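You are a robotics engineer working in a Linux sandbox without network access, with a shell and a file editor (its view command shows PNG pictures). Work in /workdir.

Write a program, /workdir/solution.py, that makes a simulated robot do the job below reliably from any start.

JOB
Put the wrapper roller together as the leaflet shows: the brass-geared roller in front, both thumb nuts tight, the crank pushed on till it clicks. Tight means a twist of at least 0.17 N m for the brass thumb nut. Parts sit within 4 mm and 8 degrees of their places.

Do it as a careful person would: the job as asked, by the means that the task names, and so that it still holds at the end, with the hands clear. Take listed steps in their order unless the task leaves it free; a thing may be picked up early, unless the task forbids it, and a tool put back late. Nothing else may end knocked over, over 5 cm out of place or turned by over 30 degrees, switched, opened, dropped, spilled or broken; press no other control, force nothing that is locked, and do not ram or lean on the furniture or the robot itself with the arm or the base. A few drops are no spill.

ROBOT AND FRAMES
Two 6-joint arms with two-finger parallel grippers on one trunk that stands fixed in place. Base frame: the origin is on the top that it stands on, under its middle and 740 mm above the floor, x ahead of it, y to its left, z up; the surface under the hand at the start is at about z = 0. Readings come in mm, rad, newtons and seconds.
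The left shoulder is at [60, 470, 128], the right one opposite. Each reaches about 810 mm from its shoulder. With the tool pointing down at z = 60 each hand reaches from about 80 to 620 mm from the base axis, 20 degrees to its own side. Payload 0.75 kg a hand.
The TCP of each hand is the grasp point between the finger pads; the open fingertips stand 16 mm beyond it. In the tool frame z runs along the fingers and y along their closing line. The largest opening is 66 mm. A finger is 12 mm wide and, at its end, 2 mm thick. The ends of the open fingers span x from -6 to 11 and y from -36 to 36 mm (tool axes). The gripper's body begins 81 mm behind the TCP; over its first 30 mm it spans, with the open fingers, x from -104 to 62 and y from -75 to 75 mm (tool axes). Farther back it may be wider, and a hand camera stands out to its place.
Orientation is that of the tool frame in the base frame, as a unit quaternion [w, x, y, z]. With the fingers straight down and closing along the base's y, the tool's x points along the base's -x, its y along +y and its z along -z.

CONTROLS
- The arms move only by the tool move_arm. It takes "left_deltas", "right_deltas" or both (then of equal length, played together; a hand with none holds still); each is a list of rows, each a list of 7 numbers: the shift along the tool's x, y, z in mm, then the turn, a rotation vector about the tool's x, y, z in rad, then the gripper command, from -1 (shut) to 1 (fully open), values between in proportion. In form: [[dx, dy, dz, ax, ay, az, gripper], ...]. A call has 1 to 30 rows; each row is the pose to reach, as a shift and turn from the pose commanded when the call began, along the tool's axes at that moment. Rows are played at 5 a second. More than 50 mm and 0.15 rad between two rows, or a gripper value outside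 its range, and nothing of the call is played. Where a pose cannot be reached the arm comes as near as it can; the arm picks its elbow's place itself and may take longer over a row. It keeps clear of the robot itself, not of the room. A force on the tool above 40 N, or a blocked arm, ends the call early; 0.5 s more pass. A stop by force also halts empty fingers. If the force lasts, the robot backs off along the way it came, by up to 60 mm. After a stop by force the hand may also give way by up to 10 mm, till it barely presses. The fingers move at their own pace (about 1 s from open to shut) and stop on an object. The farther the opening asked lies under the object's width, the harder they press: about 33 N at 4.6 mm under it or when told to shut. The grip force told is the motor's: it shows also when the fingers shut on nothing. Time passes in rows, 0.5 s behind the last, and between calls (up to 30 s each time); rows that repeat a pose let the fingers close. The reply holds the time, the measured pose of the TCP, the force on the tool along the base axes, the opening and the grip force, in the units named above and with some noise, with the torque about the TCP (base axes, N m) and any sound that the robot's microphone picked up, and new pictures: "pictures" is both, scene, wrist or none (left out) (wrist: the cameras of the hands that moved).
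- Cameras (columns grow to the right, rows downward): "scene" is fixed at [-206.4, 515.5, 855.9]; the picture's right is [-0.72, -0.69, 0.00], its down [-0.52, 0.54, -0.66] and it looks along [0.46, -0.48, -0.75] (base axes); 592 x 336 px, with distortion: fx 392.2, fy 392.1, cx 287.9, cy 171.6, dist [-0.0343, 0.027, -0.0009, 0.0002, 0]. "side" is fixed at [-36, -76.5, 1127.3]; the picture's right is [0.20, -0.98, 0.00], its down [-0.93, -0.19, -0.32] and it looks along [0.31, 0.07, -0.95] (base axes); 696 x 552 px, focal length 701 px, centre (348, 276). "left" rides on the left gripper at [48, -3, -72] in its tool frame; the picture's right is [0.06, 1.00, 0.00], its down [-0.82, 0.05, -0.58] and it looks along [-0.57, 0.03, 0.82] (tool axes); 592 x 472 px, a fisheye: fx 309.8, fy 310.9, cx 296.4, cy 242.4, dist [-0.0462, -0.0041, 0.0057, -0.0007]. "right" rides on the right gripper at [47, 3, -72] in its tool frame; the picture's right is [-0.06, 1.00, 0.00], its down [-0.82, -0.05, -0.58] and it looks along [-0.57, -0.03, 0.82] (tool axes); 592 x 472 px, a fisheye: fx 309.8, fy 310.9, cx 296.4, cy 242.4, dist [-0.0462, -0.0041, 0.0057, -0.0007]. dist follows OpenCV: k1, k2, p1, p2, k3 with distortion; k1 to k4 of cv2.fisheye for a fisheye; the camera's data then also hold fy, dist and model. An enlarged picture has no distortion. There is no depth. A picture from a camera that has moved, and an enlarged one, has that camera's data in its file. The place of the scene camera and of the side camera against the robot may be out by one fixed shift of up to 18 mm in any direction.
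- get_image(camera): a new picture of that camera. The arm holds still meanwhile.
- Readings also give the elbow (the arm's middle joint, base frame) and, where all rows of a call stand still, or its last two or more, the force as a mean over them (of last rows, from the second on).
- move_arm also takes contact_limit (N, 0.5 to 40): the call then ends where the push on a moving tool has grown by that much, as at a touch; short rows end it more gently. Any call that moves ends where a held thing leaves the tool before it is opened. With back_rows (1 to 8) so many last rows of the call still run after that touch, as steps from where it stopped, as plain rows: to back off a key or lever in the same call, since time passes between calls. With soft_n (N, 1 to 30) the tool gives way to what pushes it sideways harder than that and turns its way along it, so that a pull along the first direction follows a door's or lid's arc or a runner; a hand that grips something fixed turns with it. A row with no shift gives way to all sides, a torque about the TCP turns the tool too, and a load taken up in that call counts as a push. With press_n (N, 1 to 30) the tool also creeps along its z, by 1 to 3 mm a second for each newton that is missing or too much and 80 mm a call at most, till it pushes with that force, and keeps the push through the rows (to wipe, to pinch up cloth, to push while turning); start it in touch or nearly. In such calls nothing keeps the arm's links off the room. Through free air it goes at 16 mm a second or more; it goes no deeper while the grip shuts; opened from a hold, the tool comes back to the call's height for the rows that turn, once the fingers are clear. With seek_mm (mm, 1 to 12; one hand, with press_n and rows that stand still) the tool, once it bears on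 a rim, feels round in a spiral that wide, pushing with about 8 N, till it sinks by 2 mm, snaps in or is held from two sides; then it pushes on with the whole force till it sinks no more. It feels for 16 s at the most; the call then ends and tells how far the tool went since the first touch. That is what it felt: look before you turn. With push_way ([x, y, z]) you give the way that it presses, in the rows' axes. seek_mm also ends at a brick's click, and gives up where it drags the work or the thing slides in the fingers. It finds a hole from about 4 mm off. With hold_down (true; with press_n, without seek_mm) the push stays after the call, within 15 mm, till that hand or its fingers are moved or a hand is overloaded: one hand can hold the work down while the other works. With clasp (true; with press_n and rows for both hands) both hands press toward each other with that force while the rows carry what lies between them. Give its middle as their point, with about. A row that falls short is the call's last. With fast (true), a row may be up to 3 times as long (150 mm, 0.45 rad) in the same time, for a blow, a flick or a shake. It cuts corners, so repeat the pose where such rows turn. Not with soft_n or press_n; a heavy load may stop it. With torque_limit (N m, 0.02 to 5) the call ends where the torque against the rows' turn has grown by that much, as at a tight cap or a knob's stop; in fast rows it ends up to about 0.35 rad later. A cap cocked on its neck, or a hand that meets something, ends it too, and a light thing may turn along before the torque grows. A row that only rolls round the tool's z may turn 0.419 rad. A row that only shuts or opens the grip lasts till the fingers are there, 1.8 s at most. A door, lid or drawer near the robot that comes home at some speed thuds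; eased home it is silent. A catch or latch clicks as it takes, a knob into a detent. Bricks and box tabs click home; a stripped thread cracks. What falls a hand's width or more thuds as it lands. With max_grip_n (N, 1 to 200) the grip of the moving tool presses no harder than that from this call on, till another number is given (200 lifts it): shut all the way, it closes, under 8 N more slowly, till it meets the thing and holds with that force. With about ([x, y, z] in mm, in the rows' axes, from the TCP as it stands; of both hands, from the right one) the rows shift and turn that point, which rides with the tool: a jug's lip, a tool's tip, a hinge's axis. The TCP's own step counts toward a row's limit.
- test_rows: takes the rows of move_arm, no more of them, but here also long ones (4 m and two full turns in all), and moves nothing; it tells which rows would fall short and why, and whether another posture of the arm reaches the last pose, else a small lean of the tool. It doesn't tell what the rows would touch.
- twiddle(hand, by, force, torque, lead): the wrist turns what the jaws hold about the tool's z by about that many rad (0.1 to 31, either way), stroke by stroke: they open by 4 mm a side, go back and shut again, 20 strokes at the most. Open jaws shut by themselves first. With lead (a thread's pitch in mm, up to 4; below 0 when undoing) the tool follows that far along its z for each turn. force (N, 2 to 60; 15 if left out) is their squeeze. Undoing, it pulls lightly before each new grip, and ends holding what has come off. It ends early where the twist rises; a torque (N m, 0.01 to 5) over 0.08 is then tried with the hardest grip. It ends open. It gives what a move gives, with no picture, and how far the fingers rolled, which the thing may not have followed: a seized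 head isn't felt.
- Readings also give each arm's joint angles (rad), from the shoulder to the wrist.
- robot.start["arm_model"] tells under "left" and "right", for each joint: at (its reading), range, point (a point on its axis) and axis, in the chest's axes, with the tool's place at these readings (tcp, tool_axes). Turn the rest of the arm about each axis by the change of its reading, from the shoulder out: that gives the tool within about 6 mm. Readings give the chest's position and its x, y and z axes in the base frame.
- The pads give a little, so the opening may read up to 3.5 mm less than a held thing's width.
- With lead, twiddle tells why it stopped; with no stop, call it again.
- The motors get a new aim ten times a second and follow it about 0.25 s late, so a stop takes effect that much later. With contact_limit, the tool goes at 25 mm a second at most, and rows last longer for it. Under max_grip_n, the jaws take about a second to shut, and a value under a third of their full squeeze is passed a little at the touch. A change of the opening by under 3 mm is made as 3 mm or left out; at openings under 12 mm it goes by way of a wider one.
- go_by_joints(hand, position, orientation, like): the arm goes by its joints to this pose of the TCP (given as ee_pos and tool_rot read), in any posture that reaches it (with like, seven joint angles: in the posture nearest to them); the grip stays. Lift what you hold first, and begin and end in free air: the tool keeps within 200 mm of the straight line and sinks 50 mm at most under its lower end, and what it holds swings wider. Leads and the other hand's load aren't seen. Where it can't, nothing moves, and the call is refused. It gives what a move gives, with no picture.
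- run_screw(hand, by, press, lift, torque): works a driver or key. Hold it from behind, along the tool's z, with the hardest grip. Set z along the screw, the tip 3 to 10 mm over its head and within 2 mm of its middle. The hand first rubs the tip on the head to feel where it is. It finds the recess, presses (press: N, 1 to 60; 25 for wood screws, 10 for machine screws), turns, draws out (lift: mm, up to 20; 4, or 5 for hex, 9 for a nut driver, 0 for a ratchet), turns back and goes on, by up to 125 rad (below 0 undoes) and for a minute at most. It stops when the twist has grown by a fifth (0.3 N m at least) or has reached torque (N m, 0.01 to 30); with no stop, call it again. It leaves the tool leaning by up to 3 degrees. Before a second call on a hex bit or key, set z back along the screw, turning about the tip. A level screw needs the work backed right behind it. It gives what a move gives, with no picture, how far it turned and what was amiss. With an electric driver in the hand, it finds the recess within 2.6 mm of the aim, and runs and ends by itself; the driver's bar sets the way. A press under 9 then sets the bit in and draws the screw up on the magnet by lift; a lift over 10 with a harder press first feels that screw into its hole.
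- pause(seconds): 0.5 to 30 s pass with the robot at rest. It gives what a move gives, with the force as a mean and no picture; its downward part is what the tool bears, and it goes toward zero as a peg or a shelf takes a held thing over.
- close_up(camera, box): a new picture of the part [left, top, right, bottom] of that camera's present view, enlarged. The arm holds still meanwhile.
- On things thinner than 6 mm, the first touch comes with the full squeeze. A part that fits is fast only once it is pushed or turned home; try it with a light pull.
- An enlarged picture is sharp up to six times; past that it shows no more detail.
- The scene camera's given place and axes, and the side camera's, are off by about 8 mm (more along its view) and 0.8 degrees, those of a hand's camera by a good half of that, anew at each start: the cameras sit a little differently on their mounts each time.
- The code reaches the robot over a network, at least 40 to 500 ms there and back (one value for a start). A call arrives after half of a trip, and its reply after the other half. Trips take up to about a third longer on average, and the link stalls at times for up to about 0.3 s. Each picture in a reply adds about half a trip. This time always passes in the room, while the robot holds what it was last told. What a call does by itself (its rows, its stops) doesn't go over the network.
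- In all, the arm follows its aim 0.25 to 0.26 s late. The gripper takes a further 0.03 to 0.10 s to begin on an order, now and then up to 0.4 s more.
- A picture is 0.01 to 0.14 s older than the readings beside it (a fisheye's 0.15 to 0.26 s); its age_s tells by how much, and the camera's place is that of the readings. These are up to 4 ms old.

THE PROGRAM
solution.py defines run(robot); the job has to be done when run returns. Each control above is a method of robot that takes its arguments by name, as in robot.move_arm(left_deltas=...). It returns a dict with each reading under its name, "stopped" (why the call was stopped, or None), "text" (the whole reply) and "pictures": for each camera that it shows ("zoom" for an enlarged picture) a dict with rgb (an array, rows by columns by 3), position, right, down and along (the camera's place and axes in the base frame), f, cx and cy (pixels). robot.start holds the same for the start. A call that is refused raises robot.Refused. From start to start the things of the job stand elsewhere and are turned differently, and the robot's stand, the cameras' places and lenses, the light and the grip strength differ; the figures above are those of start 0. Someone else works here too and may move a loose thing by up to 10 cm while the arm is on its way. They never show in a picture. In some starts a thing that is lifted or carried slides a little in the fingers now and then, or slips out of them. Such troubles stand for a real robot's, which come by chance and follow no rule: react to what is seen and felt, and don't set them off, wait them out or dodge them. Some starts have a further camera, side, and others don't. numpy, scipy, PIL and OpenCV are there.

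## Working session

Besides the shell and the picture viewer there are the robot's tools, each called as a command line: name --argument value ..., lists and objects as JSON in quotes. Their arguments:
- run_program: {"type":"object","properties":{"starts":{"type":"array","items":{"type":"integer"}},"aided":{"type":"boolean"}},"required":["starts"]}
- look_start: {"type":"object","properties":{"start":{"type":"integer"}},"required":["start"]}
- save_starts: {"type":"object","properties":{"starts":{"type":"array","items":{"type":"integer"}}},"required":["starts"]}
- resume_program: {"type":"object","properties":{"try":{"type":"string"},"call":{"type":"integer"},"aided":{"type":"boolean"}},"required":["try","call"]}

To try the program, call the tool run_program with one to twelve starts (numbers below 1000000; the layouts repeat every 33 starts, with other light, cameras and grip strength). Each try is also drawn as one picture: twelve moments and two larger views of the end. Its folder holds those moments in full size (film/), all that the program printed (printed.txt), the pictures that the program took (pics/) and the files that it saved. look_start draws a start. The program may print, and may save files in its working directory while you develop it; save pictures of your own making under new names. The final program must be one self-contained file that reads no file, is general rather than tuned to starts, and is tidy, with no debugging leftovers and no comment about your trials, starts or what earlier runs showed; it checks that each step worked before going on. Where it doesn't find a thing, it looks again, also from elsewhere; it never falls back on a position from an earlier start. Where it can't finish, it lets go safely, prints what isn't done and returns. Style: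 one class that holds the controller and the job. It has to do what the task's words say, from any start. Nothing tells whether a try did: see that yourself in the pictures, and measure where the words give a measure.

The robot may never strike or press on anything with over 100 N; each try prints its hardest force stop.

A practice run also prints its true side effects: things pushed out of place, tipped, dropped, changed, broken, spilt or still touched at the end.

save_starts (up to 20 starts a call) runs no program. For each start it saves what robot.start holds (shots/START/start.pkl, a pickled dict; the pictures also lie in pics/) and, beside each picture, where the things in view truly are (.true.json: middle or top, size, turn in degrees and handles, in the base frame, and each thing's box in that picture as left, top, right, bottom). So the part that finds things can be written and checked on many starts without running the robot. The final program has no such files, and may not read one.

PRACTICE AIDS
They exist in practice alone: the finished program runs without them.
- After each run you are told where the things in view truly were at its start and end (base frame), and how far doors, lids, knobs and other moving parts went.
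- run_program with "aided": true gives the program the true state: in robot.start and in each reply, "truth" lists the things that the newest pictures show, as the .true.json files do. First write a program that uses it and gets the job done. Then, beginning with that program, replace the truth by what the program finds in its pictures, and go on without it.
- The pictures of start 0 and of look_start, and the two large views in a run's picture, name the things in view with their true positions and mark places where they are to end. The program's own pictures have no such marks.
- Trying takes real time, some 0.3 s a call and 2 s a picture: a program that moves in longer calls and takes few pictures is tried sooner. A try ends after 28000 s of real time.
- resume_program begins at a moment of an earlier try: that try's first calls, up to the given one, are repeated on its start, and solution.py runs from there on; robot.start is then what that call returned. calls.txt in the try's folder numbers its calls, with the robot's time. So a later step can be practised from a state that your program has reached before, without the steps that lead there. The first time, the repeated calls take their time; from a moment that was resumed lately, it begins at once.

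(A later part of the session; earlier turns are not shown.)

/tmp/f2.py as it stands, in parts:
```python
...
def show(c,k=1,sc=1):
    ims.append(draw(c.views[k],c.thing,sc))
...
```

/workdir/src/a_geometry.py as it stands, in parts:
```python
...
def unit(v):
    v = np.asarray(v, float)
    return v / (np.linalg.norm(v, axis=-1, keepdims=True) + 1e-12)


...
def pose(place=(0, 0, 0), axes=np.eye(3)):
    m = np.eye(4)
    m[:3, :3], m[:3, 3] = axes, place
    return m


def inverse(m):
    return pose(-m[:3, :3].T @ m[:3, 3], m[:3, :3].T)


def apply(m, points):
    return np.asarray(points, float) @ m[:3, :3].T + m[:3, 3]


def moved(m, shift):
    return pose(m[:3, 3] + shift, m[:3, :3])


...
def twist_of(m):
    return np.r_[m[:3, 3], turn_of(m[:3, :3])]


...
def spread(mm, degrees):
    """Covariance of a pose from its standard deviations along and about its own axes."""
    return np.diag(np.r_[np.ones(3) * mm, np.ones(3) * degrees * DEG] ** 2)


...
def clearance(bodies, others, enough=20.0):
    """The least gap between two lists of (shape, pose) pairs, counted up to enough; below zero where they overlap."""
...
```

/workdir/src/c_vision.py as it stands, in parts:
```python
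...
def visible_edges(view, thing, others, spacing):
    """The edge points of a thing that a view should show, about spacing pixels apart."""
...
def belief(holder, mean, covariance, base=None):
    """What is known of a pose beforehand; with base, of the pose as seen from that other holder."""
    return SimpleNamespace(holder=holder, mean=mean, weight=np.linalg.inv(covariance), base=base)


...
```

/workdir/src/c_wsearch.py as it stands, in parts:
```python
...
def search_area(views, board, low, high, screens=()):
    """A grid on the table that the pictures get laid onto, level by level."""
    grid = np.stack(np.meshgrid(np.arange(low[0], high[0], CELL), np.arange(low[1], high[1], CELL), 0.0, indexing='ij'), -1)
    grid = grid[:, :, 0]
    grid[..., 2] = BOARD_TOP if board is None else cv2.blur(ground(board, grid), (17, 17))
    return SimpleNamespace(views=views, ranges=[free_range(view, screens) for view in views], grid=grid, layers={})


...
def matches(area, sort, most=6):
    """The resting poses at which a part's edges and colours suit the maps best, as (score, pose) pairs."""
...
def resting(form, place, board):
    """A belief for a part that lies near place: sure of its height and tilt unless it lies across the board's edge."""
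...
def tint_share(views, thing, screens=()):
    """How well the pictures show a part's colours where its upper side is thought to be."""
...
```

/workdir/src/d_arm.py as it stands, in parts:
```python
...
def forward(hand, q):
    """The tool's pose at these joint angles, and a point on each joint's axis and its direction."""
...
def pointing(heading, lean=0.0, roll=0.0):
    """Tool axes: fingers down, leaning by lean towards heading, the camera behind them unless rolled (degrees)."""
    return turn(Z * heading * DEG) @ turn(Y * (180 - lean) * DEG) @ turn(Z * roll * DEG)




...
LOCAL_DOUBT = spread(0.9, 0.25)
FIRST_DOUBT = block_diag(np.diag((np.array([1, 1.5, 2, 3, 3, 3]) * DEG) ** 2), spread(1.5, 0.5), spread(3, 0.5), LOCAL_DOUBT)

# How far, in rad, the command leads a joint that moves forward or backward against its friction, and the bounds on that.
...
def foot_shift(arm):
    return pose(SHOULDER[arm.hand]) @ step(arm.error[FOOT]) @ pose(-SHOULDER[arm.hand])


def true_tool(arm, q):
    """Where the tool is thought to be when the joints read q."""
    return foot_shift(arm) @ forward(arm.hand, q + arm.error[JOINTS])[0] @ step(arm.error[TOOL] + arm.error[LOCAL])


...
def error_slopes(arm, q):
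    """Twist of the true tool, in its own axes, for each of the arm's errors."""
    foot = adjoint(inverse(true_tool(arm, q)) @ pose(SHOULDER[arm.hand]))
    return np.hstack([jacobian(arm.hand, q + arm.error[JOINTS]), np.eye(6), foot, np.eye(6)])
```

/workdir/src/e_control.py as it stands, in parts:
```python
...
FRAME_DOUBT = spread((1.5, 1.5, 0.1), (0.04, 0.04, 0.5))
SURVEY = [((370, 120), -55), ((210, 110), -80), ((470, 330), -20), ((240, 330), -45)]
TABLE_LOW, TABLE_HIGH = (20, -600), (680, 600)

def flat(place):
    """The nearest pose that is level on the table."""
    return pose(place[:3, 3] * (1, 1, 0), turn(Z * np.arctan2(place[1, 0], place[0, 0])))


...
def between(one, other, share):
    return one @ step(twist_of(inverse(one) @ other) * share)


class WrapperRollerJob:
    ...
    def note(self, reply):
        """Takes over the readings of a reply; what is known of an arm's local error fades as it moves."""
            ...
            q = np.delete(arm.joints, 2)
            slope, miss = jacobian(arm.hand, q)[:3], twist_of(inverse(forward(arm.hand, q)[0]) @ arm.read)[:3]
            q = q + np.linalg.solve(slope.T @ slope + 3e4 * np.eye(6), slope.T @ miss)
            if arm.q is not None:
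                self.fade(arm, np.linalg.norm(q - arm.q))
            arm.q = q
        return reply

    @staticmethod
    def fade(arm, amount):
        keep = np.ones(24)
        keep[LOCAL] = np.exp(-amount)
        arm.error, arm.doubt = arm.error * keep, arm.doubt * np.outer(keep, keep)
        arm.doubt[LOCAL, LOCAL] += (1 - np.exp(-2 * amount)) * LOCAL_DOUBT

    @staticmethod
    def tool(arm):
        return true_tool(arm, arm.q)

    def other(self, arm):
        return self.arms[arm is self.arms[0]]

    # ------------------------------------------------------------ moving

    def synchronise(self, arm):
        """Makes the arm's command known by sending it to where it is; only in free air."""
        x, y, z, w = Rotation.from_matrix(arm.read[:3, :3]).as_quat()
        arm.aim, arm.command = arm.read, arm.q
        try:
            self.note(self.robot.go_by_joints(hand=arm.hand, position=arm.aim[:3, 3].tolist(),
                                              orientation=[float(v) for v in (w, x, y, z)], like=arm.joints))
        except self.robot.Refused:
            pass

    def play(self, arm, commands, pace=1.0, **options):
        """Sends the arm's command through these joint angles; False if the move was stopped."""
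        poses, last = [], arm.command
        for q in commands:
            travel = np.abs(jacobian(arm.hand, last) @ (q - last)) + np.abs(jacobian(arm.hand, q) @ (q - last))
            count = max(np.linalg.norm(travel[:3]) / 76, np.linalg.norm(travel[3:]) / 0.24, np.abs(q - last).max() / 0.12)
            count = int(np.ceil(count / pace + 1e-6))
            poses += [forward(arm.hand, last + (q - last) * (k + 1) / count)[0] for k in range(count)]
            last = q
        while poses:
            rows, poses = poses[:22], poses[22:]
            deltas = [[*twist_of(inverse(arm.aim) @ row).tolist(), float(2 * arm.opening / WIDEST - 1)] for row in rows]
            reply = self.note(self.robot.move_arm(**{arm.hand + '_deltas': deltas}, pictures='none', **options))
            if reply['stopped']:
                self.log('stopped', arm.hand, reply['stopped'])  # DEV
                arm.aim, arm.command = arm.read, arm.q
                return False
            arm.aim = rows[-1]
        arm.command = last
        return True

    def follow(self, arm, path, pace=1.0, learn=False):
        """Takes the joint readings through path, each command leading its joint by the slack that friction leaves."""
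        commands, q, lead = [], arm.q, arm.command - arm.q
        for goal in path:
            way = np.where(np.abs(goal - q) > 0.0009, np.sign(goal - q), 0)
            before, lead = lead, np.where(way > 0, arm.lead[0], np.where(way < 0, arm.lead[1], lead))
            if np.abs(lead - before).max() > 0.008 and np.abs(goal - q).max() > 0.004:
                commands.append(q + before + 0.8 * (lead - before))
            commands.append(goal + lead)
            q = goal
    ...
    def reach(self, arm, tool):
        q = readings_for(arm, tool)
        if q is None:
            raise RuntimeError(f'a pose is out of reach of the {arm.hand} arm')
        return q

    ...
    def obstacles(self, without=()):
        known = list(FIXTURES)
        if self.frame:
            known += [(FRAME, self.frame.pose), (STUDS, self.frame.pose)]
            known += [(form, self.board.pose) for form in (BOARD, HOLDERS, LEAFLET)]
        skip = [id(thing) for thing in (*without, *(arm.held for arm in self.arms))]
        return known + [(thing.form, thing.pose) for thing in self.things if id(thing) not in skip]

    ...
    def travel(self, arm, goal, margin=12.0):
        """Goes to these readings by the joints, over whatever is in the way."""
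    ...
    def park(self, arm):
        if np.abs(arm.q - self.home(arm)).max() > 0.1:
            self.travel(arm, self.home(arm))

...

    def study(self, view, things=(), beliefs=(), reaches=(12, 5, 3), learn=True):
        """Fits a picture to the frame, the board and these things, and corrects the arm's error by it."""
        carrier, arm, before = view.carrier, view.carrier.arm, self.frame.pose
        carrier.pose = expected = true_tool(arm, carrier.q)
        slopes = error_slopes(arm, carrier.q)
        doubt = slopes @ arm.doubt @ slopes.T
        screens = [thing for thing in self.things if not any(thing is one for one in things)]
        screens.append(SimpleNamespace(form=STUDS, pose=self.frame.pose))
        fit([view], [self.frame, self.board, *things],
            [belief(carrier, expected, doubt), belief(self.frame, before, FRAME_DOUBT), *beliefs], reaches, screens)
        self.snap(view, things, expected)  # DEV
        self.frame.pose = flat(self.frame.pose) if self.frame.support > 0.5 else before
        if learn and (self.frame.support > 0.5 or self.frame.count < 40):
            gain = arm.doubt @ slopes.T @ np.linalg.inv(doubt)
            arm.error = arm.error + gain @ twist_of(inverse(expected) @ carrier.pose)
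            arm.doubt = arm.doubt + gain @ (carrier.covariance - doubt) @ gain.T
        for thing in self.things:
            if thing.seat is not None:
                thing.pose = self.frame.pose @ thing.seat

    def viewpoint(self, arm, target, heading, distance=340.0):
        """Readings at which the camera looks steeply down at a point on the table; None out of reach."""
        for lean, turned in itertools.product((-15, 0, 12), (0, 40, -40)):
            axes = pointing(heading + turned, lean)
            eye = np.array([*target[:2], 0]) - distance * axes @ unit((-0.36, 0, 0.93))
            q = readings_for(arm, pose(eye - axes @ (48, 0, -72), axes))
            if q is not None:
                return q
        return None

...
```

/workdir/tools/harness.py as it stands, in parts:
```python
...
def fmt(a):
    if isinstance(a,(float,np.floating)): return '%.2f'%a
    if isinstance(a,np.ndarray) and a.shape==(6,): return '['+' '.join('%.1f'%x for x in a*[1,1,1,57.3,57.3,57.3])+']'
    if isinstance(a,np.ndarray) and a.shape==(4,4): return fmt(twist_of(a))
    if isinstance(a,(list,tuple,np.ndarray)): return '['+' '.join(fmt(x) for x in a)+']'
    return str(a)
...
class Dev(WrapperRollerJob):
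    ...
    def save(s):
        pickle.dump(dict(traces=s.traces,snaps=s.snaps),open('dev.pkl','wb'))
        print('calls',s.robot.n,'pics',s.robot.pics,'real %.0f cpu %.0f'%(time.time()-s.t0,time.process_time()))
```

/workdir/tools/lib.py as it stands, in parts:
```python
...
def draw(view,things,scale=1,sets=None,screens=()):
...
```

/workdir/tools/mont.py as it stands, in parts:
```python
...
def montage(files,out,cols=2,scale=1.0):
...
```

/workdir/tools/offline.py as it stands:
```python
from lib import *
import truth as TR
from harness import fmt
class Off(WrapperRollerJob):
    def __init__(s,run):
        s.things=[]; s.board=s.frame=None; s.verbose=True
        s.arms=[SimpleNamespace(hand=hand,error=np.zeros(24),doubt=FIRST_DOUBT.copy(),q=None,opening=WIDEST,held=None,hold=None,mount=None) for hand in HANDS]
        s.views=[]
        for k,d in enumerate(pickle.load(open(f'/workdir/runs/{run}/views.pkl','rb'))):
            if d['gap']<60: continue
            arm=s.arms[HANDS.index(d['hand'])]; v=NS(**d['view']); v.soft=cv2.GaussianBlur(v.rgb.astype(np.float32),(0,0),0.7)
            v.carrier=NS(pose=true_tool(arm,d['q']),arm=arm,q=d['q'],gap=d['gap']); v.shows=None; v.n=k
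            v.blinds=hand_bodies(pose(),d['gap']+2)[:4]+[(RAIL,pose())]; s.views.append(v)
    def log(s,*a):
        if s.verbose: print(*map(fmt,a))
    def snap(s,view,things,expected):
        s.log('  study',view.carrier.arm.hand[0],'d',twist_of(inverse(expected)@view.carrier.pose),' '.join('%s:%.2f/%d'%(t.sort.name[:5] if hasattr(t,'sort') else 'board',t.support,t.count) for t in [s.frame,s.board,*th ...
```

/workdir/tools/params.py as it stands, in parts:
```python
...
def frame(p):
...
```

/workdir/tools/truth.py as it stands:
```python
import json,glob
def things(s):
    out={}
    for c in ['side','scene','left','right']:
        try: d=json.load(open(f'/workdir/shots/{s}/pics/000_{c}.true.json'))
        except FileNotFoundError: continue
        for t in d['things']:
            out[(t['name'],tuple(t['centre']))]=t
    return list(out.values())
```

```bash
cd /workdir; python3 - <<'EOF'
import re
s=open('src/e_control.py').read()
s=s[:s.index('    def study(self')]+'''    @staticmethod
    def carrier_belief(view):
        arm, q = view.carrier.arm, view.carrier.q
        slopes = error_slopes(arm, q)
        return belief(view.carrier, true_tool(arm, q), slopes @ arm.doubt @ slopes.T)

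    def study(self, view, things=(), beliefs=(), reaches=(12, 5, 3), learn=True, start=None):
        """Fits a picture to the frame, the board and these things, and corrects the arm's error by it."""
        carrier, arm, before = view.carrier, view.carrier.arm, self.frame.pose
        known = self.carrier_belief(view)
        carrier.pose = known.mean if start is None else start
        screens = [thing for thing in self.things if not any(thing is one for one in things)]
        screens.append(SimpleNamespace(form=STUDS, pose=self.frame.pose))
        fit([view], [self.frame, self.board, *things], [known, belief(self.frame, before, FRAME_DOUBT), *beliefs], reaches, screens)
        self.snap(view, things, known.mean)  # DEV
        self.frame.pose = flat(self.frame.pose) if self.frame.support > 0.5 else before
        if learn and (self.frame.support > 0.5 or self.frame.count < 40):
            gain = arm.doubt @ error_slopes(arm, carrier.q).T @ known.weight
            arm.error = arm.error + gain @ twist_of(inverse(known.mean) @ carrier.pose)
            arm.doubt = arm.doubt + gain @ (carrier.covariance - np.linalg.inv(known.weight)) @ gain.T
        for thing in self.things:
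            if thing.seat is not None:
                thing.pose = self.frame.pose @ thing.seat

    def find_frame(self, view):
        """Where a picture shows the frame, and where the hand then is as seen from the frame; None if it doesn't show."""
        known, found = self.carrier_belief(view), []
        for _, place in matches(search_area([view], None, *MIDDLE), STAND, 4):
            frame, view.carrier.pose = SimpleNamespace(form=FRAME, pose=place), known.mean
            fit([view], [frame], [known, belief(frame, place, spread((15, 15, 0.1), (0.04, 0.04, 6)))], (20, 10, 5, 3))
            found.append((frame.support, flat(frame.pose), inverse(frame.pose) @ view.carrier.pose))
            self.log('  frame', frame.support, frame.count, frame.pose)  # DEV
        best = max(found, key=lambda one: one[0], default=(0,))
        return best[1:] if best[0] > 0.7 else None

    def set_gauge(self, views, sightings):
        """Fixes the frame and the board in the robot's axes, from one picture of each hand."""
        place = flat(between(sightings[0][0], sightings[1][0], 0.5))
        self.frame = SimpleNamespace(form=FRAME, pose=place)
        self.board = SimpleNamespace(form=BOARD, pose=place)
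        for view, (_, hand) in zip(views, sightings):
            view.carrier.pose = place @ hand
        beliefs = [belief(self.frame, place, FRAME_DOUBT), belief(self.board, place, spread((5, 5, 0.1), (0.04, 0.04, 1)))]
        fit(views, [self.frame, self.board], beliefs + [self.carrier_belief(view) for view in views])
        self.frame.pose, self.board.pose = flat(self.frame.pose), flat(self.board.pose)
        for view in views:
            self.study(view, reaches=(3,), start=view.carrier.pose)

'''+s[s.index('    def viewpoint(self'):]
s=s.replace("TABLE_LOW, TABLE_HIGH = (20, -600), (680, 600)","TABLE, MIDDLE = ((20, -600), (680, 600)), ((200, -250), (600, 250))")
open('src/e_control.py','w').write(s)
s=open('src/d_arm.py').read()
s=s.replace("spread(1.5, 0.5), spread(3, 0.5), LOCAL_DOUBT)","spread(1.5, 0.5),\n                         spread((12, 12, 3), (0.5, 0.5, 2)), LOCAL_DOUBT)")
open('src/d_arm.py','w').write(s)
EOF
cat > /tmp/t2.py <<'EOF'
import sys; sys.path.insert(0,'/workdir/tools')
from offline import *
ims=[]
for run in sys.argv[1:]:
    j=Off(run); t=time.time()
    first=[j.views[0],j.views[4]]
    j.set_gauge(first,[j.find_frame(v) for v in first])
    print(fmt(j.frame.pose),fmt(inverse(j.frame.pose)@j.board.pose))
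    for k in (1,3,2,5,7,6): j.study(j.views[k],reaches=(25,12,5,3))
    for v in j.views: j.study(v,reaches=(5,3),learn=False,start=v.carrier.pose)
    print(fmt(j.frame.pose),fmt(inverse(j.frame.pose)@j.board.pose),time.time()-t)
    ims=[draw(v,[j.frame,j.board]) for v in j.views]
montage(ims,'/workdir/v/m.png',4,.75)
EOF
sed -i "s/else 'board',t.support/else 'fb'[t is s.board],t.support/" tools/offline.py tools/harness.py
python3 /tmp/t2.py 012_start0
```

```text
  frame 0.95 158 [408.3 -9.4 -0.0 -0.0 -0.0 -1.3]
  frame 0.21 126 [408.8 -116.5 0.0 0.0 0.0 -171.9]
  frame 0.17 127 [410.1 -132.1 -0.0 -0.0 -0.0 5.6]
  frame 0.23 147 [473.0 -21.0 0.0 -0.0 0.0 -3.8]
  frame 0.56 145 [435.3 -11.0 -0.0 -0.0 -0.0 179.8]
  frame 0.95 155 [429.6 -13.6 0.0 -0.0 0.0 -3.8]
  frame 0.22 132 [464.1 132.2 0.0 -0.0 0.0 -28.2]
  frame 0.23 117 [469.7 152.4 -0.0 -0.0 0.0 160.8]
  study l d [-8.0 12.7 -2.5 -1.6 2.9 0.5] f:0.96/155 b:0.72/152
  study r d [6.0 6.0 -4.0 -1.5 -2.6 -0.8] f:0.96/152 b:0.61/133
[419.5 -10.5 0.0 0.0 0.0 -2.6] [-0.2 0.0 0.0 0.0 0.0 0.1]
  study l d [5.1 2.2 1.9 -0.5 0.4 0.0] f:0.89/76 b:0.69/167
  study l d [-1.7 5.7 -0.3 -0.3 -0.1 -0.1] f:0.94/102 b:0.72/106
  study l d [-0.0 -0.8 0.1 0.0 0.1 0.1] f:0.91/41 b:0.84/132
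  study r d [-6.1 -2.7 -1.6 -0.7 -0.2 -0.3] f:0.69/80 b:0.73/165
  study r d [-0.4 -0.1 -0.7 -0.1 0.0 -0.0] f:0.88/109 b:0.68/137
  study r d [0.6 -0.3 0.2 -0.0 0.1 -0.1] f:0.86/40 b:0.91/130
  study l d [0.4 -0.4 0.1 -0.0 -0.0 -0.0] f:0.95/155 b:0.74/151
  study l d [-0.5 -0.1 -0.2 0.0 0.0 0.0] f:0.88/77 b:0.70/168
  study l d [-0.6 0.0 0.2 0.0 0.1 0.0] f:0.91/41 b:0.84/132
  study l d [-0.2 0.0 -0.2 0.0 0.0 0.0] f:0.93/102 b:0.71/107
  study r d [0.3 0.2 0.1 -0.0 0.0 -0.1] f:0.96/152 b:0.61/134
  study r d [-0.6 0.2 -0.0 -0.0 -0.0 -0.0] f:0.69/80 b:0.73/165
  study r d [-0.2 -0.0 -0.1 -0.0 0.0 0.0] f:0.85/40 b:0.91/131
  study r d [-0.2 0.1 -0.4 -0.0 0.0 -0.0] f:0.88/110 b:0.68/137
[420.6 -9.8 0.0 0.0 0.0 -2.4] [-1.2 -0.7 0.0 0.0 0.0 -0.1] 2.011431932449341
```

View /workdir/v/m.png

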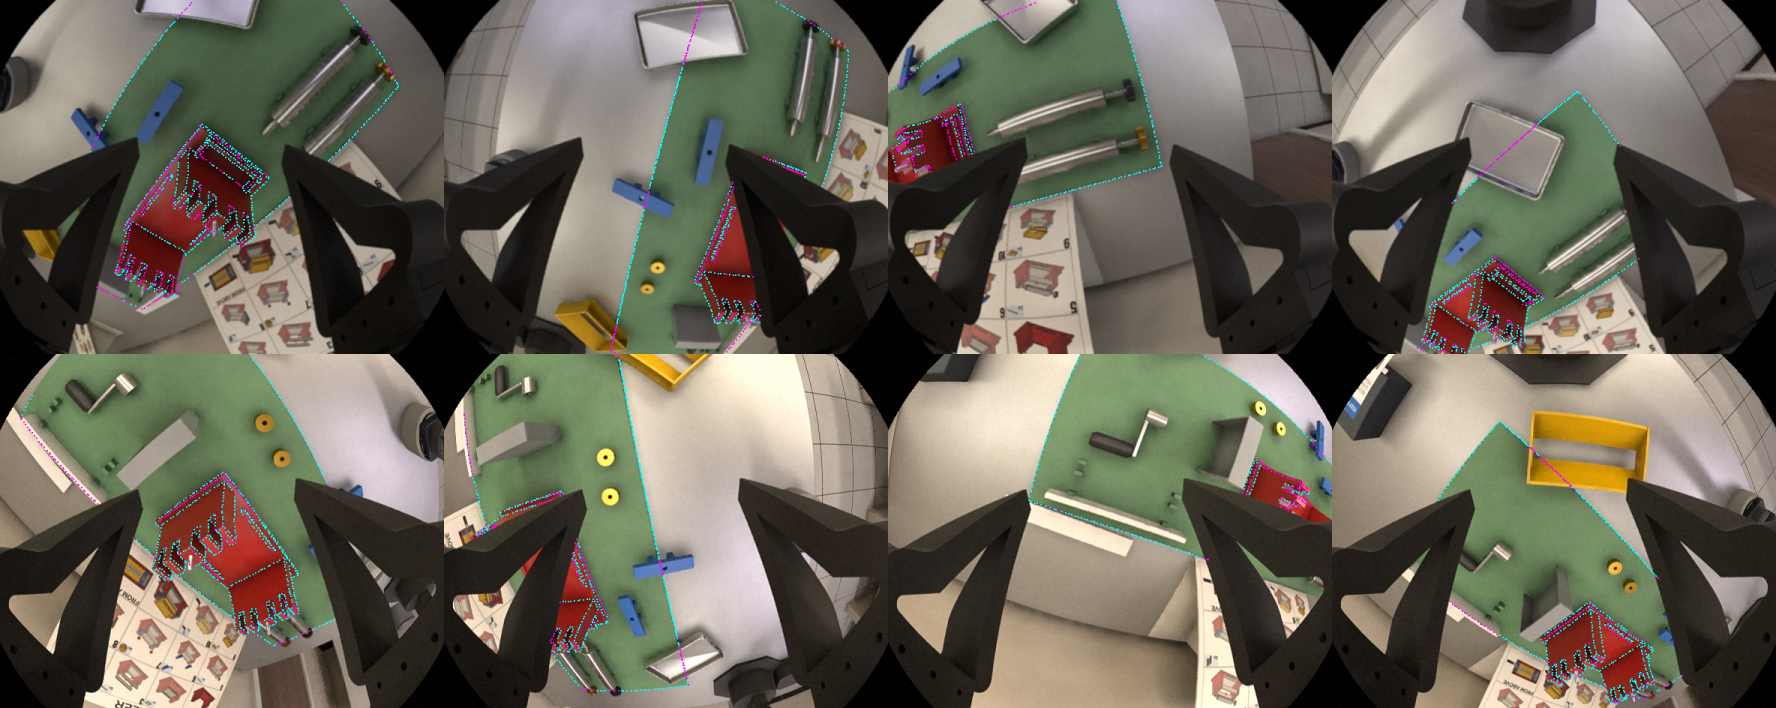

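```bash
cd /workdir; python3 - <<'EOF'
s=open('src/e_control.py').read()
s=s.replace('''    def viewpoint(self''','''    def centre_gauge(self):
        """Shifts all that is known so that the shoulders, as the pictures have placed them, are where they belong."""
        left, right = (apply(foot_shift(arm), SHOULDER[arm.hand]) for arm in self.arms)
        middle = flat(pose((left + right) / 2, np.c_[np.cross(unit(left - right), Z), unit(left - right), Z]))
        shift = pose(SHOULDER['left'] * X) @ inverse(middle)
        self.frame.pose, self.board.pose = shift @ self.frame.pose, shift @ self.board.pose
        for arm in self.arms:
            arm.error[FOOT] = twist_of(pose(-SHOULDER[arm.hand]) @ shift @ foot_shift(arm) @ pose(SHOULDER[arm.hand]))

    def fixed_screens(self):
        return [self.frame, SimpleNamespace(form=LEAFLET, pose=self.board.pose)]

    def search(self, area, sort, count):
        """Up to count parts of a sort that the area's pictures show and that aren't known yet."""
        found = []
        for score, place in matches(area, sort, 3 + 2 * count):
            thing = SimpleNamespace(sort=sort, form=sort.form, pose=place, seat=None)
            screens = [self.frame, *self.things]
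            if clearance([(thing.form, moved(place, 5 * Z))], self.obstacles()) < -8:
                continue
            views = sorted(area.views, key=lambda view: -len(visible_edges(view, thing, screens, 4).index))[:3]
            for reaches in ((8, 5), (5, 3)):
                thing.pose, doubt = resting(thing.form, thing.pose, self.board)
                fit(views, [thing], [belief(thing, thing.pose, doubt)], reaches, screens, 3)
            thing.merit = thing.support * tint_share(views, thing, screens)
            self.log('  candidate', sort.name, score, thing.support, thing.count, thing.merit, thing.pose)  # DEV
            found.append(thing)
        taken = []
        for thing in sorted(found, key=lambda one: -one.merit):
            if thing.merit > 0.4 and clearance([(thing.form, thing.pose)], [(t.form, t.pose) for t in taken]) > -1.5:
                taken.append(thing)
        return taken[:count]

    def viewpoint(self''')
open('src/e_control.py','w').write(s)
EOF
cat > /tmp/t2.py <<'EOF'
import sys; sys.path.insert(0,'/workdir/tools')
from offline import *
ims=[]
for run in sys.argv[1:]:
    j=Off(run); t=time.time(); j.verbose=False
    first=[j.views[0],j.views[4]]
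    j.set_gauge(first,[j.find_frame(v) for v in first])
    for k in (1,3,2,5,7,6): j.study(j.views[k],reaches=(25,12,5,3))
    j.centre_gauge()
    for v in j.views: j.study(v,reaches=(5,3),learn=False)
    print(fmt(j.frame.pose),fmt(inverse(j.frame.pose)@j.board.pose),time.time()-t)
    j.verbose=True
    area=search_area(j.views,j.board,*TABLE,j.fixed_screens())
    for sort in (HOPPER,BLOCK,NUT,DRIVE,IDLER,CRANK,PAN,GUARD,BAR):
        t=time.time(); f=j.search(area,sort,len(sort.goals)); j.things+=f
        print(sort.name,[apply(x.pose,x.form.centre) for x in f],'%.1fs'%(time.time()-t))
    for x in TR.things(int(run.split('start')[1])): print(x['name'],x['centre'],x['tilt'])
    ims=[draw(v,[j.frame,*j.things]) for v in j.views]
montage(ims,'/workdir/v/m.png',4,.8)
EOF
python3 /tmp/t2.py 012_start0
```

```text
[412.7 8.4 0.0 0.0 0.0 1.2] [-1.2 -0.8 0.0 0.0 0.0 -0.1] 1.9627344608306885
  candidate hopper 0.83 0.84 557 0.80 [183.0 -296.7 0.6 2.3 -4.5 40.5]
  candidate hopper 0.73 0.51 599 0.47 [181.2 -300.3 44.1 -60.4 163.8 4.0]
  candidate hopper 0.30 0.17 609 0.08 [157.7 -318.4 50.2 -60.0 163.1 3.7]
  candidate hopper 0.29 0.25 504 0.10 [158.3 -318.6 -1.6 -1.1 2.0 40.0]
  candidate hopper 0.27 0.29 582 0.19 [136.6 -337.3 47.6 62.0 -168.5 0.1]
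hopper [array([ 181.72, -298.05,   22.53])] 4.1s
  candidate block 0.81 0.90 216 0.85 [288.0 127.4 9.6 0.2 -0.5 94.4]
  candidate block 0.66 0.94 206 0.85 [224.4 36.8 1.9 -21.9 0.1 173.1]
  candidate block 0.35 0.20 240 0.19 [306.6 128.1 20.4 70.5 -65.2 -66.2]
  candidate block 0.35 0.37 233 0.31 [270.3 126.0 21.4 67.2 72.5 72.5]
  candidate block 0.34 0.51 222 0.42 [220.9 57.9 31.3 111.7 -14.4 5.9]
  candidate block 0.33 0.41 201 0.35 [288.3 118.0 37.8 -122.1 -131.9 1.0]
  candidate block 0.32 0.40 226 0.30 [216.9 17.8 28.8 -4.8 139.9 93.5]
block [array([287.96, 127.32,  24.06]), array([220.84,  37.  ,  15.91])] 0.8s
  candidate nut 0.78 0.75 72 0.72 [273.0 -81.4 8.9 0.3 -0.0 -2.2]
  candidate nut 0.78 0.57 77 0.54 [268.3 -135.1 8.1 0.4 -0.3 -0.9]
  candidate nut 0.70 0.67 87 0.66 [273.7 -79.5 27.7 179.6 1.3 -0.0]
  candidate nut 0.70 0.51 88 0.46 [269.0 -130.3 25.2 179.3 5.5 -1.3]
  candidate nut 0.59 0.56 19 0.55 [181.9 -222.9 11.5 82.6 -41.5 -41.6]
  candidate nut 0.58 0.60 24 0.57 [173.4 -264.3 11.5 47.1 96.1 96.0]
  candidate nut 0.58 0.64 11 0.62 [214.4 -374.2 11.6 37.9 -104.0 -104.1]
nut [array([272.95, -81.45,  17.86]), array([ 208.57, -367.3 ,   11.63])] 0.3s
  candidate drive roller 0.53 0.73 397 0.58 [480.8 294.4 25.2 0.5 -0.2 1.1]
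  candidate drive roller 0.29 0.47 234 0.22 [207.8 -327.2 19.2 -7.3 3.9 40.2]
  candidate drive roller 0.28 0.38 294 0.07 [164.3 -275.9 17.3 -8.4 -0.7 -139.3]
  candidate drive roller 0.26 0.28 109 0.28 [184.8 -454.3 15.8 -0.1 -0.0 0.1]
drive roller [array([480.85, 290.19,  25.2 ])] 0.6s
  candidate idler 0.52 0.66 452 0.65 [409.3 293.2 26.7 -0.5 -0.3 -0.0]
  candidate idler 0.30 0.55 266 0.01 [557.3 -323.7 17.7 32.4 -1.8 176.1]
  candidate idler 0.26 0.39 437 0.20 [415.9 268.3 19.9 -1.6 -0.0 0.5]
idler [array([409.26, 299.93,  26.62])] 0.5s
  candidate crank 0.45 0.85 268 0.37 [372.4 -268.0 20.4 2.0 -88.8 0.1]
crank [] 0.6s
  candidate pan 0.76 0.78 345 0.77 [217.5 290.7 3.8 -5.8 -2.5 117.6]
  candidate pan 0.52 0.50 155 0.41 [444.8 295.7 8.9 -1.3 -1.2 0.3]
  candidate pan 0.46 0.51 212 0.44 [444.5 323.1 8.7 -0.8 -1.0 0.9]
  candidate pan 0.46 0.47 276 0.38 [446.2 348.8 7.0 -3.3 -4.2 -0.6]
  candidate pan 0.43 0.35 280 0.28 [476.4 350.6 2.0 0.0 -1.6 1.0]
pan [array([216.61, 290.82,  13.38])] 0.3s
  candidate guard 0.91 0.91 332 0.90 [375.0 -189.1 8.3 0.0 -0.3 1.5]
  candidate guard 0.78 0.36 144 0.31 [184.7 -302.0 -0.0 -0.4 -0.2 -49.6]
  candidate guard 0.76 0.39 244 0.38 [522.6 -337.7 8.6 0.9 0.8 -89.9]
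  candidate guard 0.75 0.49 138 0.35 [197.0 -308.0 -15.5 5.0 -7.5 130.6]
  candidate guard 0.75 0.49 283 0.47 [531.8 -312.6 9.3 4.6 -3.8 -89.3]
guard [array([ 374.77, -189.19,   58.33])] 1.1s
  candidate bar 0.80 0.92 308 0.91 [518.1 -281.5 20.7 0.6 -2.0 1.4]
  candidate bar 0.80 0.68 150 0.67 [471.8 288.7 22.8 -0.2 -1.3 0.3]
  candidate bar 0.79 0.63 142 0.62 [471.6 274.1 23.5 0.3 -0.3 0.2]
  candidate bar 0.75 0.58 212 0.57 [472.4 250.9 22.9 -0.6 1.5 -0.9]
  candidate bar 0.73 0.43 170 0.42 [406.1 296.7 25.4 2.0 -2.5 0.2]
  candidate bar 0.68 0.30 126 0.28 [407.9 274.2 23.3 0.3 -1.2 -1.9]
  candidate bar 0.67 0.81 236 0.81 [562.5 -345.3 2.5 1.6 92.1 -0.6]
bar [array([ 518.08, -281.5 ,   20.71]), array([ 562.49, -345.29,    2.47])] 0.5s
steel flour pan [225.0, 285.0, 18.0] 5
white wiper bar [515.0, -290.0, 23.0] 0
drive roller [490.0, 281.0, 25.0] 90
blue bearing block [294.0, 120.0, 23.0] 0
white wiper bar [558.0, -355.0, 4.0] 90
idler roller [420.0, 292.0, 25.0] 90
blue bearing block [225.0, 32.0, 19.0] 15
yellow hopper [179.0, -300.0, 26.0] 5
grey gear guard [375.0, -195.0, 58.0] 0
brass thumb nut [275.0, -85.0, 17.0] 0
brass thumb nut [269.0, -139.0, 17.0] 0
crank [400.0, -317.0, 19.0] 90
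red roller frame [415.0, 14.0, 77.0] 0
green drying board [385.0, 0.0, 11.0] 0
wrapper roller leaflet [640.0, 68.0, 133.0] 0
```

```bash
cd /workdir; cat runs/014_start0/log.txt; sed -n 1,8p runs/014_start0/calls.txt | cut -c1-300
```

```text
   4    9  [0, -20, -10, 0, 0, 0] 1   5.9   8.2   4.9  -0.5   2.7   1.9
   5   11 pause                       5.4   8.0   3.8  -0.7   3.5   1.9
   6   12  [0, -20, -10, 0, 0, 0] 5   5.2   7.5   3.3  -0.8   3.3   1.9
   7   14 pause                       5.3   7.0   2.1  -0.7   3.4   1.9
   8   15  [0, -20, -10, 0, 2, 0] 1   5.2   6.3   2.4  -0.7   3.0   1.9
   9   16  [0, -20, -10, 0, 4, 0] 1   5.1   6.0   2.4  -0.8   3.1  -0.1
  10   17  [0, -20, -10, 0, 6, 0] 1   3.6   6.0   1.9  -0.6   2.8  -0.1
  11   18  [0, -20, -10, 0, 8, 0] 1   3.1   6.2   1.3   2.2   9.2  -0.1
  12   19  [0, -20, -10, 0, 10, 0] 1   3.0   5.4   1.7   0.2  11.8  -0.1
  13   20  [0, -20, -10, 0, 12, 0] 1   2.8   5.2   1.8  -0.2  12.0  -0.1
  14   21  [0, -20, -10, 0, 0, 0] 1   2.6   5.3   1.3   2.8  11.5  -0.1
  15   22  [0, -20, -10, 0, 12, 0] 1   2.6   4.5   1.8   0.7  15.4  -0.1
  16   22  [0, -20, -10, 0, 0, 0] 1   2.9   4.3   1.2   0.9   2.0  -0.1
  17   23  [0, -20, -10, 0, 12, 0] 1   2.4   4.0   1.6   0.7  13.4  -0.1
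  18   24  [0, -20, -10, 0, 0, 0] 1   2.4   4.5  -0.1   2.7  13.5  -0.1
  19   26  [0, -20, -10, 0, 2, 0] 4   1.8   4.7  -0.5   0.5  11.1  -0.1
  20   27  [0, -20, -10, 0, 4, 0] 4   1.6   3.9  -0.1  -0.6   6.8  -0.1
  21   29  [0, -20, -10, 0, 6, 0] 4   1.4   3.3   2.0  -0.7   2.7  -0.1
  22   30  [0, -20, -10, 0, 8, 0] 4   1.5   2.7   3.1  -0.7   2.0  -0.1
  23   32  [0, -20, -10, 0, 10, 0] 4   1.4   2.6   3.2  -0.7   2.1  -0.1
  24   33  [0, -20, -10, 0, 12, 0] 4   1.6   2.1   3.2  -2.6  12.4  -0.1
  25   35  [0, -20, -10, 0, 0, 0] 4   1.4   2.3   1.3  -0.7   6.6  -0.1
  26   36  [0, -20, -10, 0, 12, 0] 4   1.3   1.9   1.2  -2.7  16.7  -0.1
  27   38  [0, -20, -10, 0, 0, 0] 4   1.4   1.7   1.6  -0.7  -2.0  -2.1
  28   39  [0, -20, -10, 0, 12, 0] 4   1.5   1.1   1.2  -2.6  16.1  -2.1
  29   41  [0, -20, -10, 0, 0, 0] 4   1.2   0.7   1.0   0.2   8.1  -2.1
  30   42  [0, -20, -10, 2, 0, 0] 1   1.2   1.1   0.0   0.2   8.8  -2.1
  31   43  [0, -20, -10, 4, 0, 0] 1   1.1   1.1  -0.2   0.6   8.6  -2.1
  32   44  [0, -20, -10, 6, 0, 0] 1   0.9   0.8  -0.3   2.5   8.6  -2.1
  33   44  [0, -20, -10, 8, 0, 0] 1   1.0   0.8  -0.5   2.5   8.5  -2.1
  34   45  [0, -20, -10, 10, 0, 0] 1   0.9   0.9  -0.9   2.5   8.1  -2.1
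  35   46  [0, -20, -10, 12, 0, 0] 1   0.9   0.8  -1.2   4.5   7.9  -2.1
  36   47  [0, -20, -10, 0, 0, 0] 1   1.2   1.1  -1.8   0.6   7.0  -2.1
  37   48  [0, -20, -10, 12, 0, 0] 1   1.4   0.3  -0.3  12.7  -0.2  -0.1
  38   49  [0, -20, -10, 0, 0, 0] 1   0.6   0.8   4.2   2.4  -5.7  -2.1
  39   50  [0, -8, -10, 0, 0, 0]  1   1.0   0.5   4.4   0.5  -2.5  -2.1
  40   51  [0, -32, -10, 0, 0, 0] 1   0.9   0.6   4.9   2.5  -0.1  -2.1
  41   52  [0, -8, -10, 0, 0, 0]  1   0.9   0.1   4.7   0.5  -2.1  -2.1
  42   53  [0, -32, -10, 0, 0, 0] 1   1.0   0.8   3.4  -2.5   0.3  -2.1
  43   54  [0, -8, -10, 0, 0, 0]  1   0.8  -0.3   1.2  -2.5  -0.3  -2.1
  44   54  [0, -32, -10, 0, 0, 0] 1   0.9   0.1   1.3   0.5   2.6  -2.1
  45   56 pause                       0.9  -0.6   0.5   0.5   3.0  -2.1
  46   58  [0, -8, -10, 0, 0, 0]  4   1.1   2.4   0.1  -2.5   3.1  -2.1
  47   59  [0, -32, -10, 0, 0, 0] 4   0.7   3.1  -2.1   0.4   8.7  -2.1
  48   61  [0, -8, -10, 0, 0, 0]  4   0.8   2.8  -2.6  -2.6   8.4  -2.1
  49   62  [0, -32, -10, 0, 0, 0] 4   0.6  -1.0  -2.1  -0.6   2.7  -2.1
1 0.9 s go_by_joints
2 4.7 s move_arm
3 8.1 s move_arm
4 9.0 s move_arm
5 10.7 s pause
6 12.4 s move_arm
7 14.1 s pause
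8 15.0 s move_arm
```

```bash
cd /workdir; cat > solution.py <<'EOF'
import sys; sys.path.insert(0,'/workdir/tools')
from harness import *
def run(robot):
    j=Dev(robot); arm=j.arms[1]
    f=lambda a:' '.join('%5.1f'%x for x in a*1e3)
    try:
        j.synchronise(arm); j.park(arm)
        G=pose((400,-60,200),pointing(50,20)); q0=j.reach(arm,G); j.travel(arm,q0)
        up=j.reach(arm,moved(G,10*Z))-q0; j.log('up',f(up))
        def rows(qs):
            ps=[forward(arm.hand,q)[0] for q in qs]
            j.note(j.robot.move_arm(right_deltas=[[*twist_of(inverse(arm.aim)@p).tolist(),1.] for p in ps],pictures='none')); arm.aim=ps[-1]; arm.command=qs[-1]
        def err(tag,goal):
            T=j.tool(arm); j.log(tag,f(arm.q-goal),'|',' '.join('%5.1f'%x for x in T[:3,3]-forward(arm.hand,goal)[0][:3,3]))
        lead=np.array([5,-8,-10,0,0,0])/1e3
        for name,d in (('A',np.array([-14,0,0,0,0,0])/1e3+2.5*up),('B',np.array([-14,-40,20,-20,-20,-20])/1e3),('C',np.array([-14,-40,-20,-20,20,-20])/1e3)):
            for prof in ([1,1,0],[1,1,.7,.4,.2,.1,.05,0]):
                for k in range(6):
                    g=q0+(k>=3)*(k-2)*np.array([1,1,-1,1,1,0])/1e3
                    rows([g+lead+s*d for s in prof]); err(name+str(len(prof)),g)
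        for k in range(6):
            g=q0+(k>=3)*(k-2)*np.array([1,1,-1,1,1,0])/1e3
            amp=np.array([9,18,12,10,10,10])/1e3
            rows([g+np.array([0,-20,-10,0,0,0])/1e3+amp*s*(-1)**i for i,s in enumerate(np.linspace(1.3,0,14))]); err('dither',g)
    finally: j.save()
EOF
```

```text
(no output)
```

run_program --starts '[0]' --aided true

```text
start 0: the program ran to its end; ended at 95 s after 45 calls; force stops 0; side effects: none; picture: runs/015_start0/film.png
truly, at the start (base frame, mm): steel flour pan middle [225.0, 285.0, 18.0], turned -153.0 degrees; white wiper bar middle [515.0, -290.0, 23.0], turned -90.0 degrees; drive roller middle [490.0, 281.0, 25.0], turned 0.0 degrees; blue bearing block middle [294.0, 120.0, 23.0], turned -177.0 degrees; white wiper bar middle [558.0, -355.0, 4.0], turned 87.0 degrees; idler roller middle [420.0, 292.0, 25.0], turned 0.0 degrees; blue bearing block middle [225.0, 32.0, 19.0], turned 83.0 degrees; yellow hopper middle [179.0, -300.0, 26.0], turned -51.0 degrees; grey gear guard middle [375.0, -195.0, 58.0], turned -90.0 degrees; brass thumb nut middle [275.0, -85.0, 17.0], turned -90.0 degrees; brass thumb nut middle [269.0, -139.0, 17.0], turned -77.0 degrees; crank middle [400.0, -317.0, 19.0], turned 0.0 degrees; red roller frame middle [415.0, 14.0, 77.0], turned -90.0 degrees; green drying board middle [385.0, 0.0, 11.0], turned -90.0 degrees; wrapper roller leaflet middle [640.0, 68.0, 133.0], turned -90.0 degrees
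truly, at the end (base frame, mm): steel flour pan middle [225.0, 285.0, 18.0], turned -153.0 degrees; white wiper bar middle [515.0, -290.0, 23.0], turned -90.0 degrees; drive roller middle [490.0, 281.0, 25.0], turned 0.0 degrees; blue bearing block middle [294.0, 120.0, 23.0], turned -177.0 degrees; white wiper bar middle [558.0, -355.0, 4.0], turned 87.0 degrees; idler roller middle [420.0, 292.0, 25.0], turned 0.0 degrees; blue bearing block middle [225.0, 32.0, 19.0], turned 83.0 degrees; yellow hopper middle [179.0, -300.0, 26.0], turned -51.0 degrees; grey gear guard middle [375.0, -195.0, 58.0], turned -90.0 degrees; brass thumb nut middle [275.0, -85.0, 17.0], turned -90.0 degrees; brass thumb nut middle [269.0, -139.0, 17.0], turned -77.0 degrees; crank middle [400.0, -317.0, 19.0], turned 0.0 degrees; red roller frame middle [415.0, 14.0, 77.0], turned -90.0 degrees; green drying board middle [385.0, 0.0, 11.0], turned -90.0 degrees; wrapper roller leaflet middle [640.0, 68.0, 133.0], turned -90.0 degrees
calls 45 pics 0 real 51 cpu 1
```

```bash
cd /workdir; cat runs/015_start0/log.txt
```

```text
   3    8 up   0.0   0.9 -34.7   0.0  33.8  -0.1
   4    9 A3  -2.5   7.8 -11.6   0.7   3.3  -0.1 |   2.3   0.8  -0.1
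   5   11 A3  -1.6   8.0 -25.7   0.3  19.0  -0.1 |   1.7   0.8   3.9
   6   12 A3  -0.2   8.0 -16.7   0.1   8.3  -0.1 |   1.4   1.6   1.3
   7   13 A3  -1.1   7.0  -9.9  -3.9   5.9  -0.1 |   1.8   0.1  -0.5
   8   15 A3  -0.3   5.8 -13.3  -2.6  10.5  -2.1 |   1.1   0.3   1.1
   9   16 A3   2.8   4.7 -11.6  -3.5   8.5  -2.1 |  -0.1   1.2   1.2
  10   18 A8   0.4   8.3 -11.4  -0.7   8.3  -0.1 |   0.6   1.0  -0.8
  11   21 A8   2.1   8.7 -16.0  -2.4  11.5  -0.1 |   0.4   1.5   0.4
  12   23 A8   3.2   8.6 -14.7  -2.8  11.4  -0.1 |  -0.2   1.7   0.1
  13   25 A8   4.8   7.1  -5.9  -5.5   0.9  -0.1 |  -0.3   2.1  -1.7
  14   28 A8   1.6   6.3  -5.3  -2.6   0.9  -0.1 |   0.5   1.2  -1.5
  15   30 A8   1.1   6.1 -11.2   1.6   5.6  -0.1 |   0.2   1.7   0.5
  16   31 B3   1.5   0.6   3.4  -6.6   3.4  -4.1 |  -0.4  -1.2  -1.8
  17   32 B3   0.7   1.0   4.7  -4.6   2.6  -7.1 |  -0.4  -1.3  -2.4
  18   34 B3  -1.3  -3.1   8.6  -0.6   1.5  -9.1 |  -0.7  -2.1  -1.6
  19   35 B3   0.9  -0.5   7.4  -7.5   3.6  -5.1 |  -0.6  -2.2  -2.7
  20   36 B3   0.3  -2.9  11.2  -6.4  -2.1  -5.1 |  -0.4  -2.1  -2.4
  21   38 B3   1.0  -0.9   7.6  -3.5  -0.1  -4.1 |  -0.8  -1.2  -2.3
  22   40 B8   0.5  -0.8   7.0  -4.7   1.7  -5.1 |  -0.6  -1.7  -2.3
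  23   42 B8   1.8  -2.6   9.6  -4.6  -0.7  -4.1 |  -1.2  -1.4  -2.1
  24   45 B8   2.4   5.3  -2.4  -6.3  11.8  -2.1 |  -1.0  -1.0  -2.7
  25   47 B8  -0.8   4.4  -1.1  -0.8   8.0 -12.1 |  -0.2  -1.2  -2.5
  26   49 B8   0.7  -0.8   5.3  -6.2   3.0  -9.1 |  -0.4  -1.7  -1.7
  27   52 B8   0.0  -2.1   8.2  -5.8   2.0  -7.1 |  -0.5  -2.3  -2.0
  28   53 C3  -1.3  -4.2  -6.5  -0.6  10.3 -10.1 |  -0.0  -1.3   3.9
  29   54 C3   1.0  -3.0  -5.5  -6.5   6.4  -9.1 |   0.3  -0.8   3.2
  30   56 C3  -2.8  -1.0  -9.0  -2.4   6.8 -10.1 |   1.7  -1.0   3.4
  31   57 C3  -1.2  -0.6  -8.2  -1.9   1.9  -9.1 |   1.5   0.2   3.2
  32   58 C3  -1.1   2.2 -14.3  -2.5  11.5  -7.1 |   1.2  -0.2   3.3
  33   60 C3  -0.6  -0.5  -8.3  -2.3   3.8  -5.1 |   1.1   0.1   3.1
  34   62 C8  -0.0  -1.2  -5.7  -2.8   4.3  -7.1 |   0.5  -0.2   2.5
  35   64 C8   1.1   2.8 -10.1  -4.8   8.0  -4.1 |   0.6   0.2   1.7
  36   66 C8   1.6   2.7  -9.4  -6.6   9.6  -4.1 |   0.4  -0.1   1.4
  37   69 C8   2.1  -0.1 -10.5  -3.8   5.4  -2.1 |   0.3   1.0   3.5
  38   71 C8  -1.3   3.2 -12.3  -1.6   6.9 -12.1 |   1.5   0.3   2.3
  39   74 C8  -2.2  -0.2  -7.5  -0.5   2.3 -12.1 |   1.6  -0.1   2.7
  40   77 dither   0.1   7.5  -9.0  -0.8   9.0   2.9 |   0.4   0.4  -1.3
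  41   80 dither   2.0   7.3  -7.5  -0.5   4.7   2.9 |  -0.1   1.4  -1.4
  42   84 dither  -2.1   2.3   1.2  -0.9   6.5  -0.1 |   0.1  -1.8  -2.1
  43   88 dither  -1.9   2.8  -4.6  -1.4   7.4   1.9 |   0.8  -1.1  -0.3
  44   91 dither  -0.1   4.2  -7.2  -2.5   9.6   1.9 |   0.3  -0.5  -0.2
  45   94 dither  -1.1   3.0  -8.2  -2.5  10.6   1.9 |   0.6  -0.9   0.7
```

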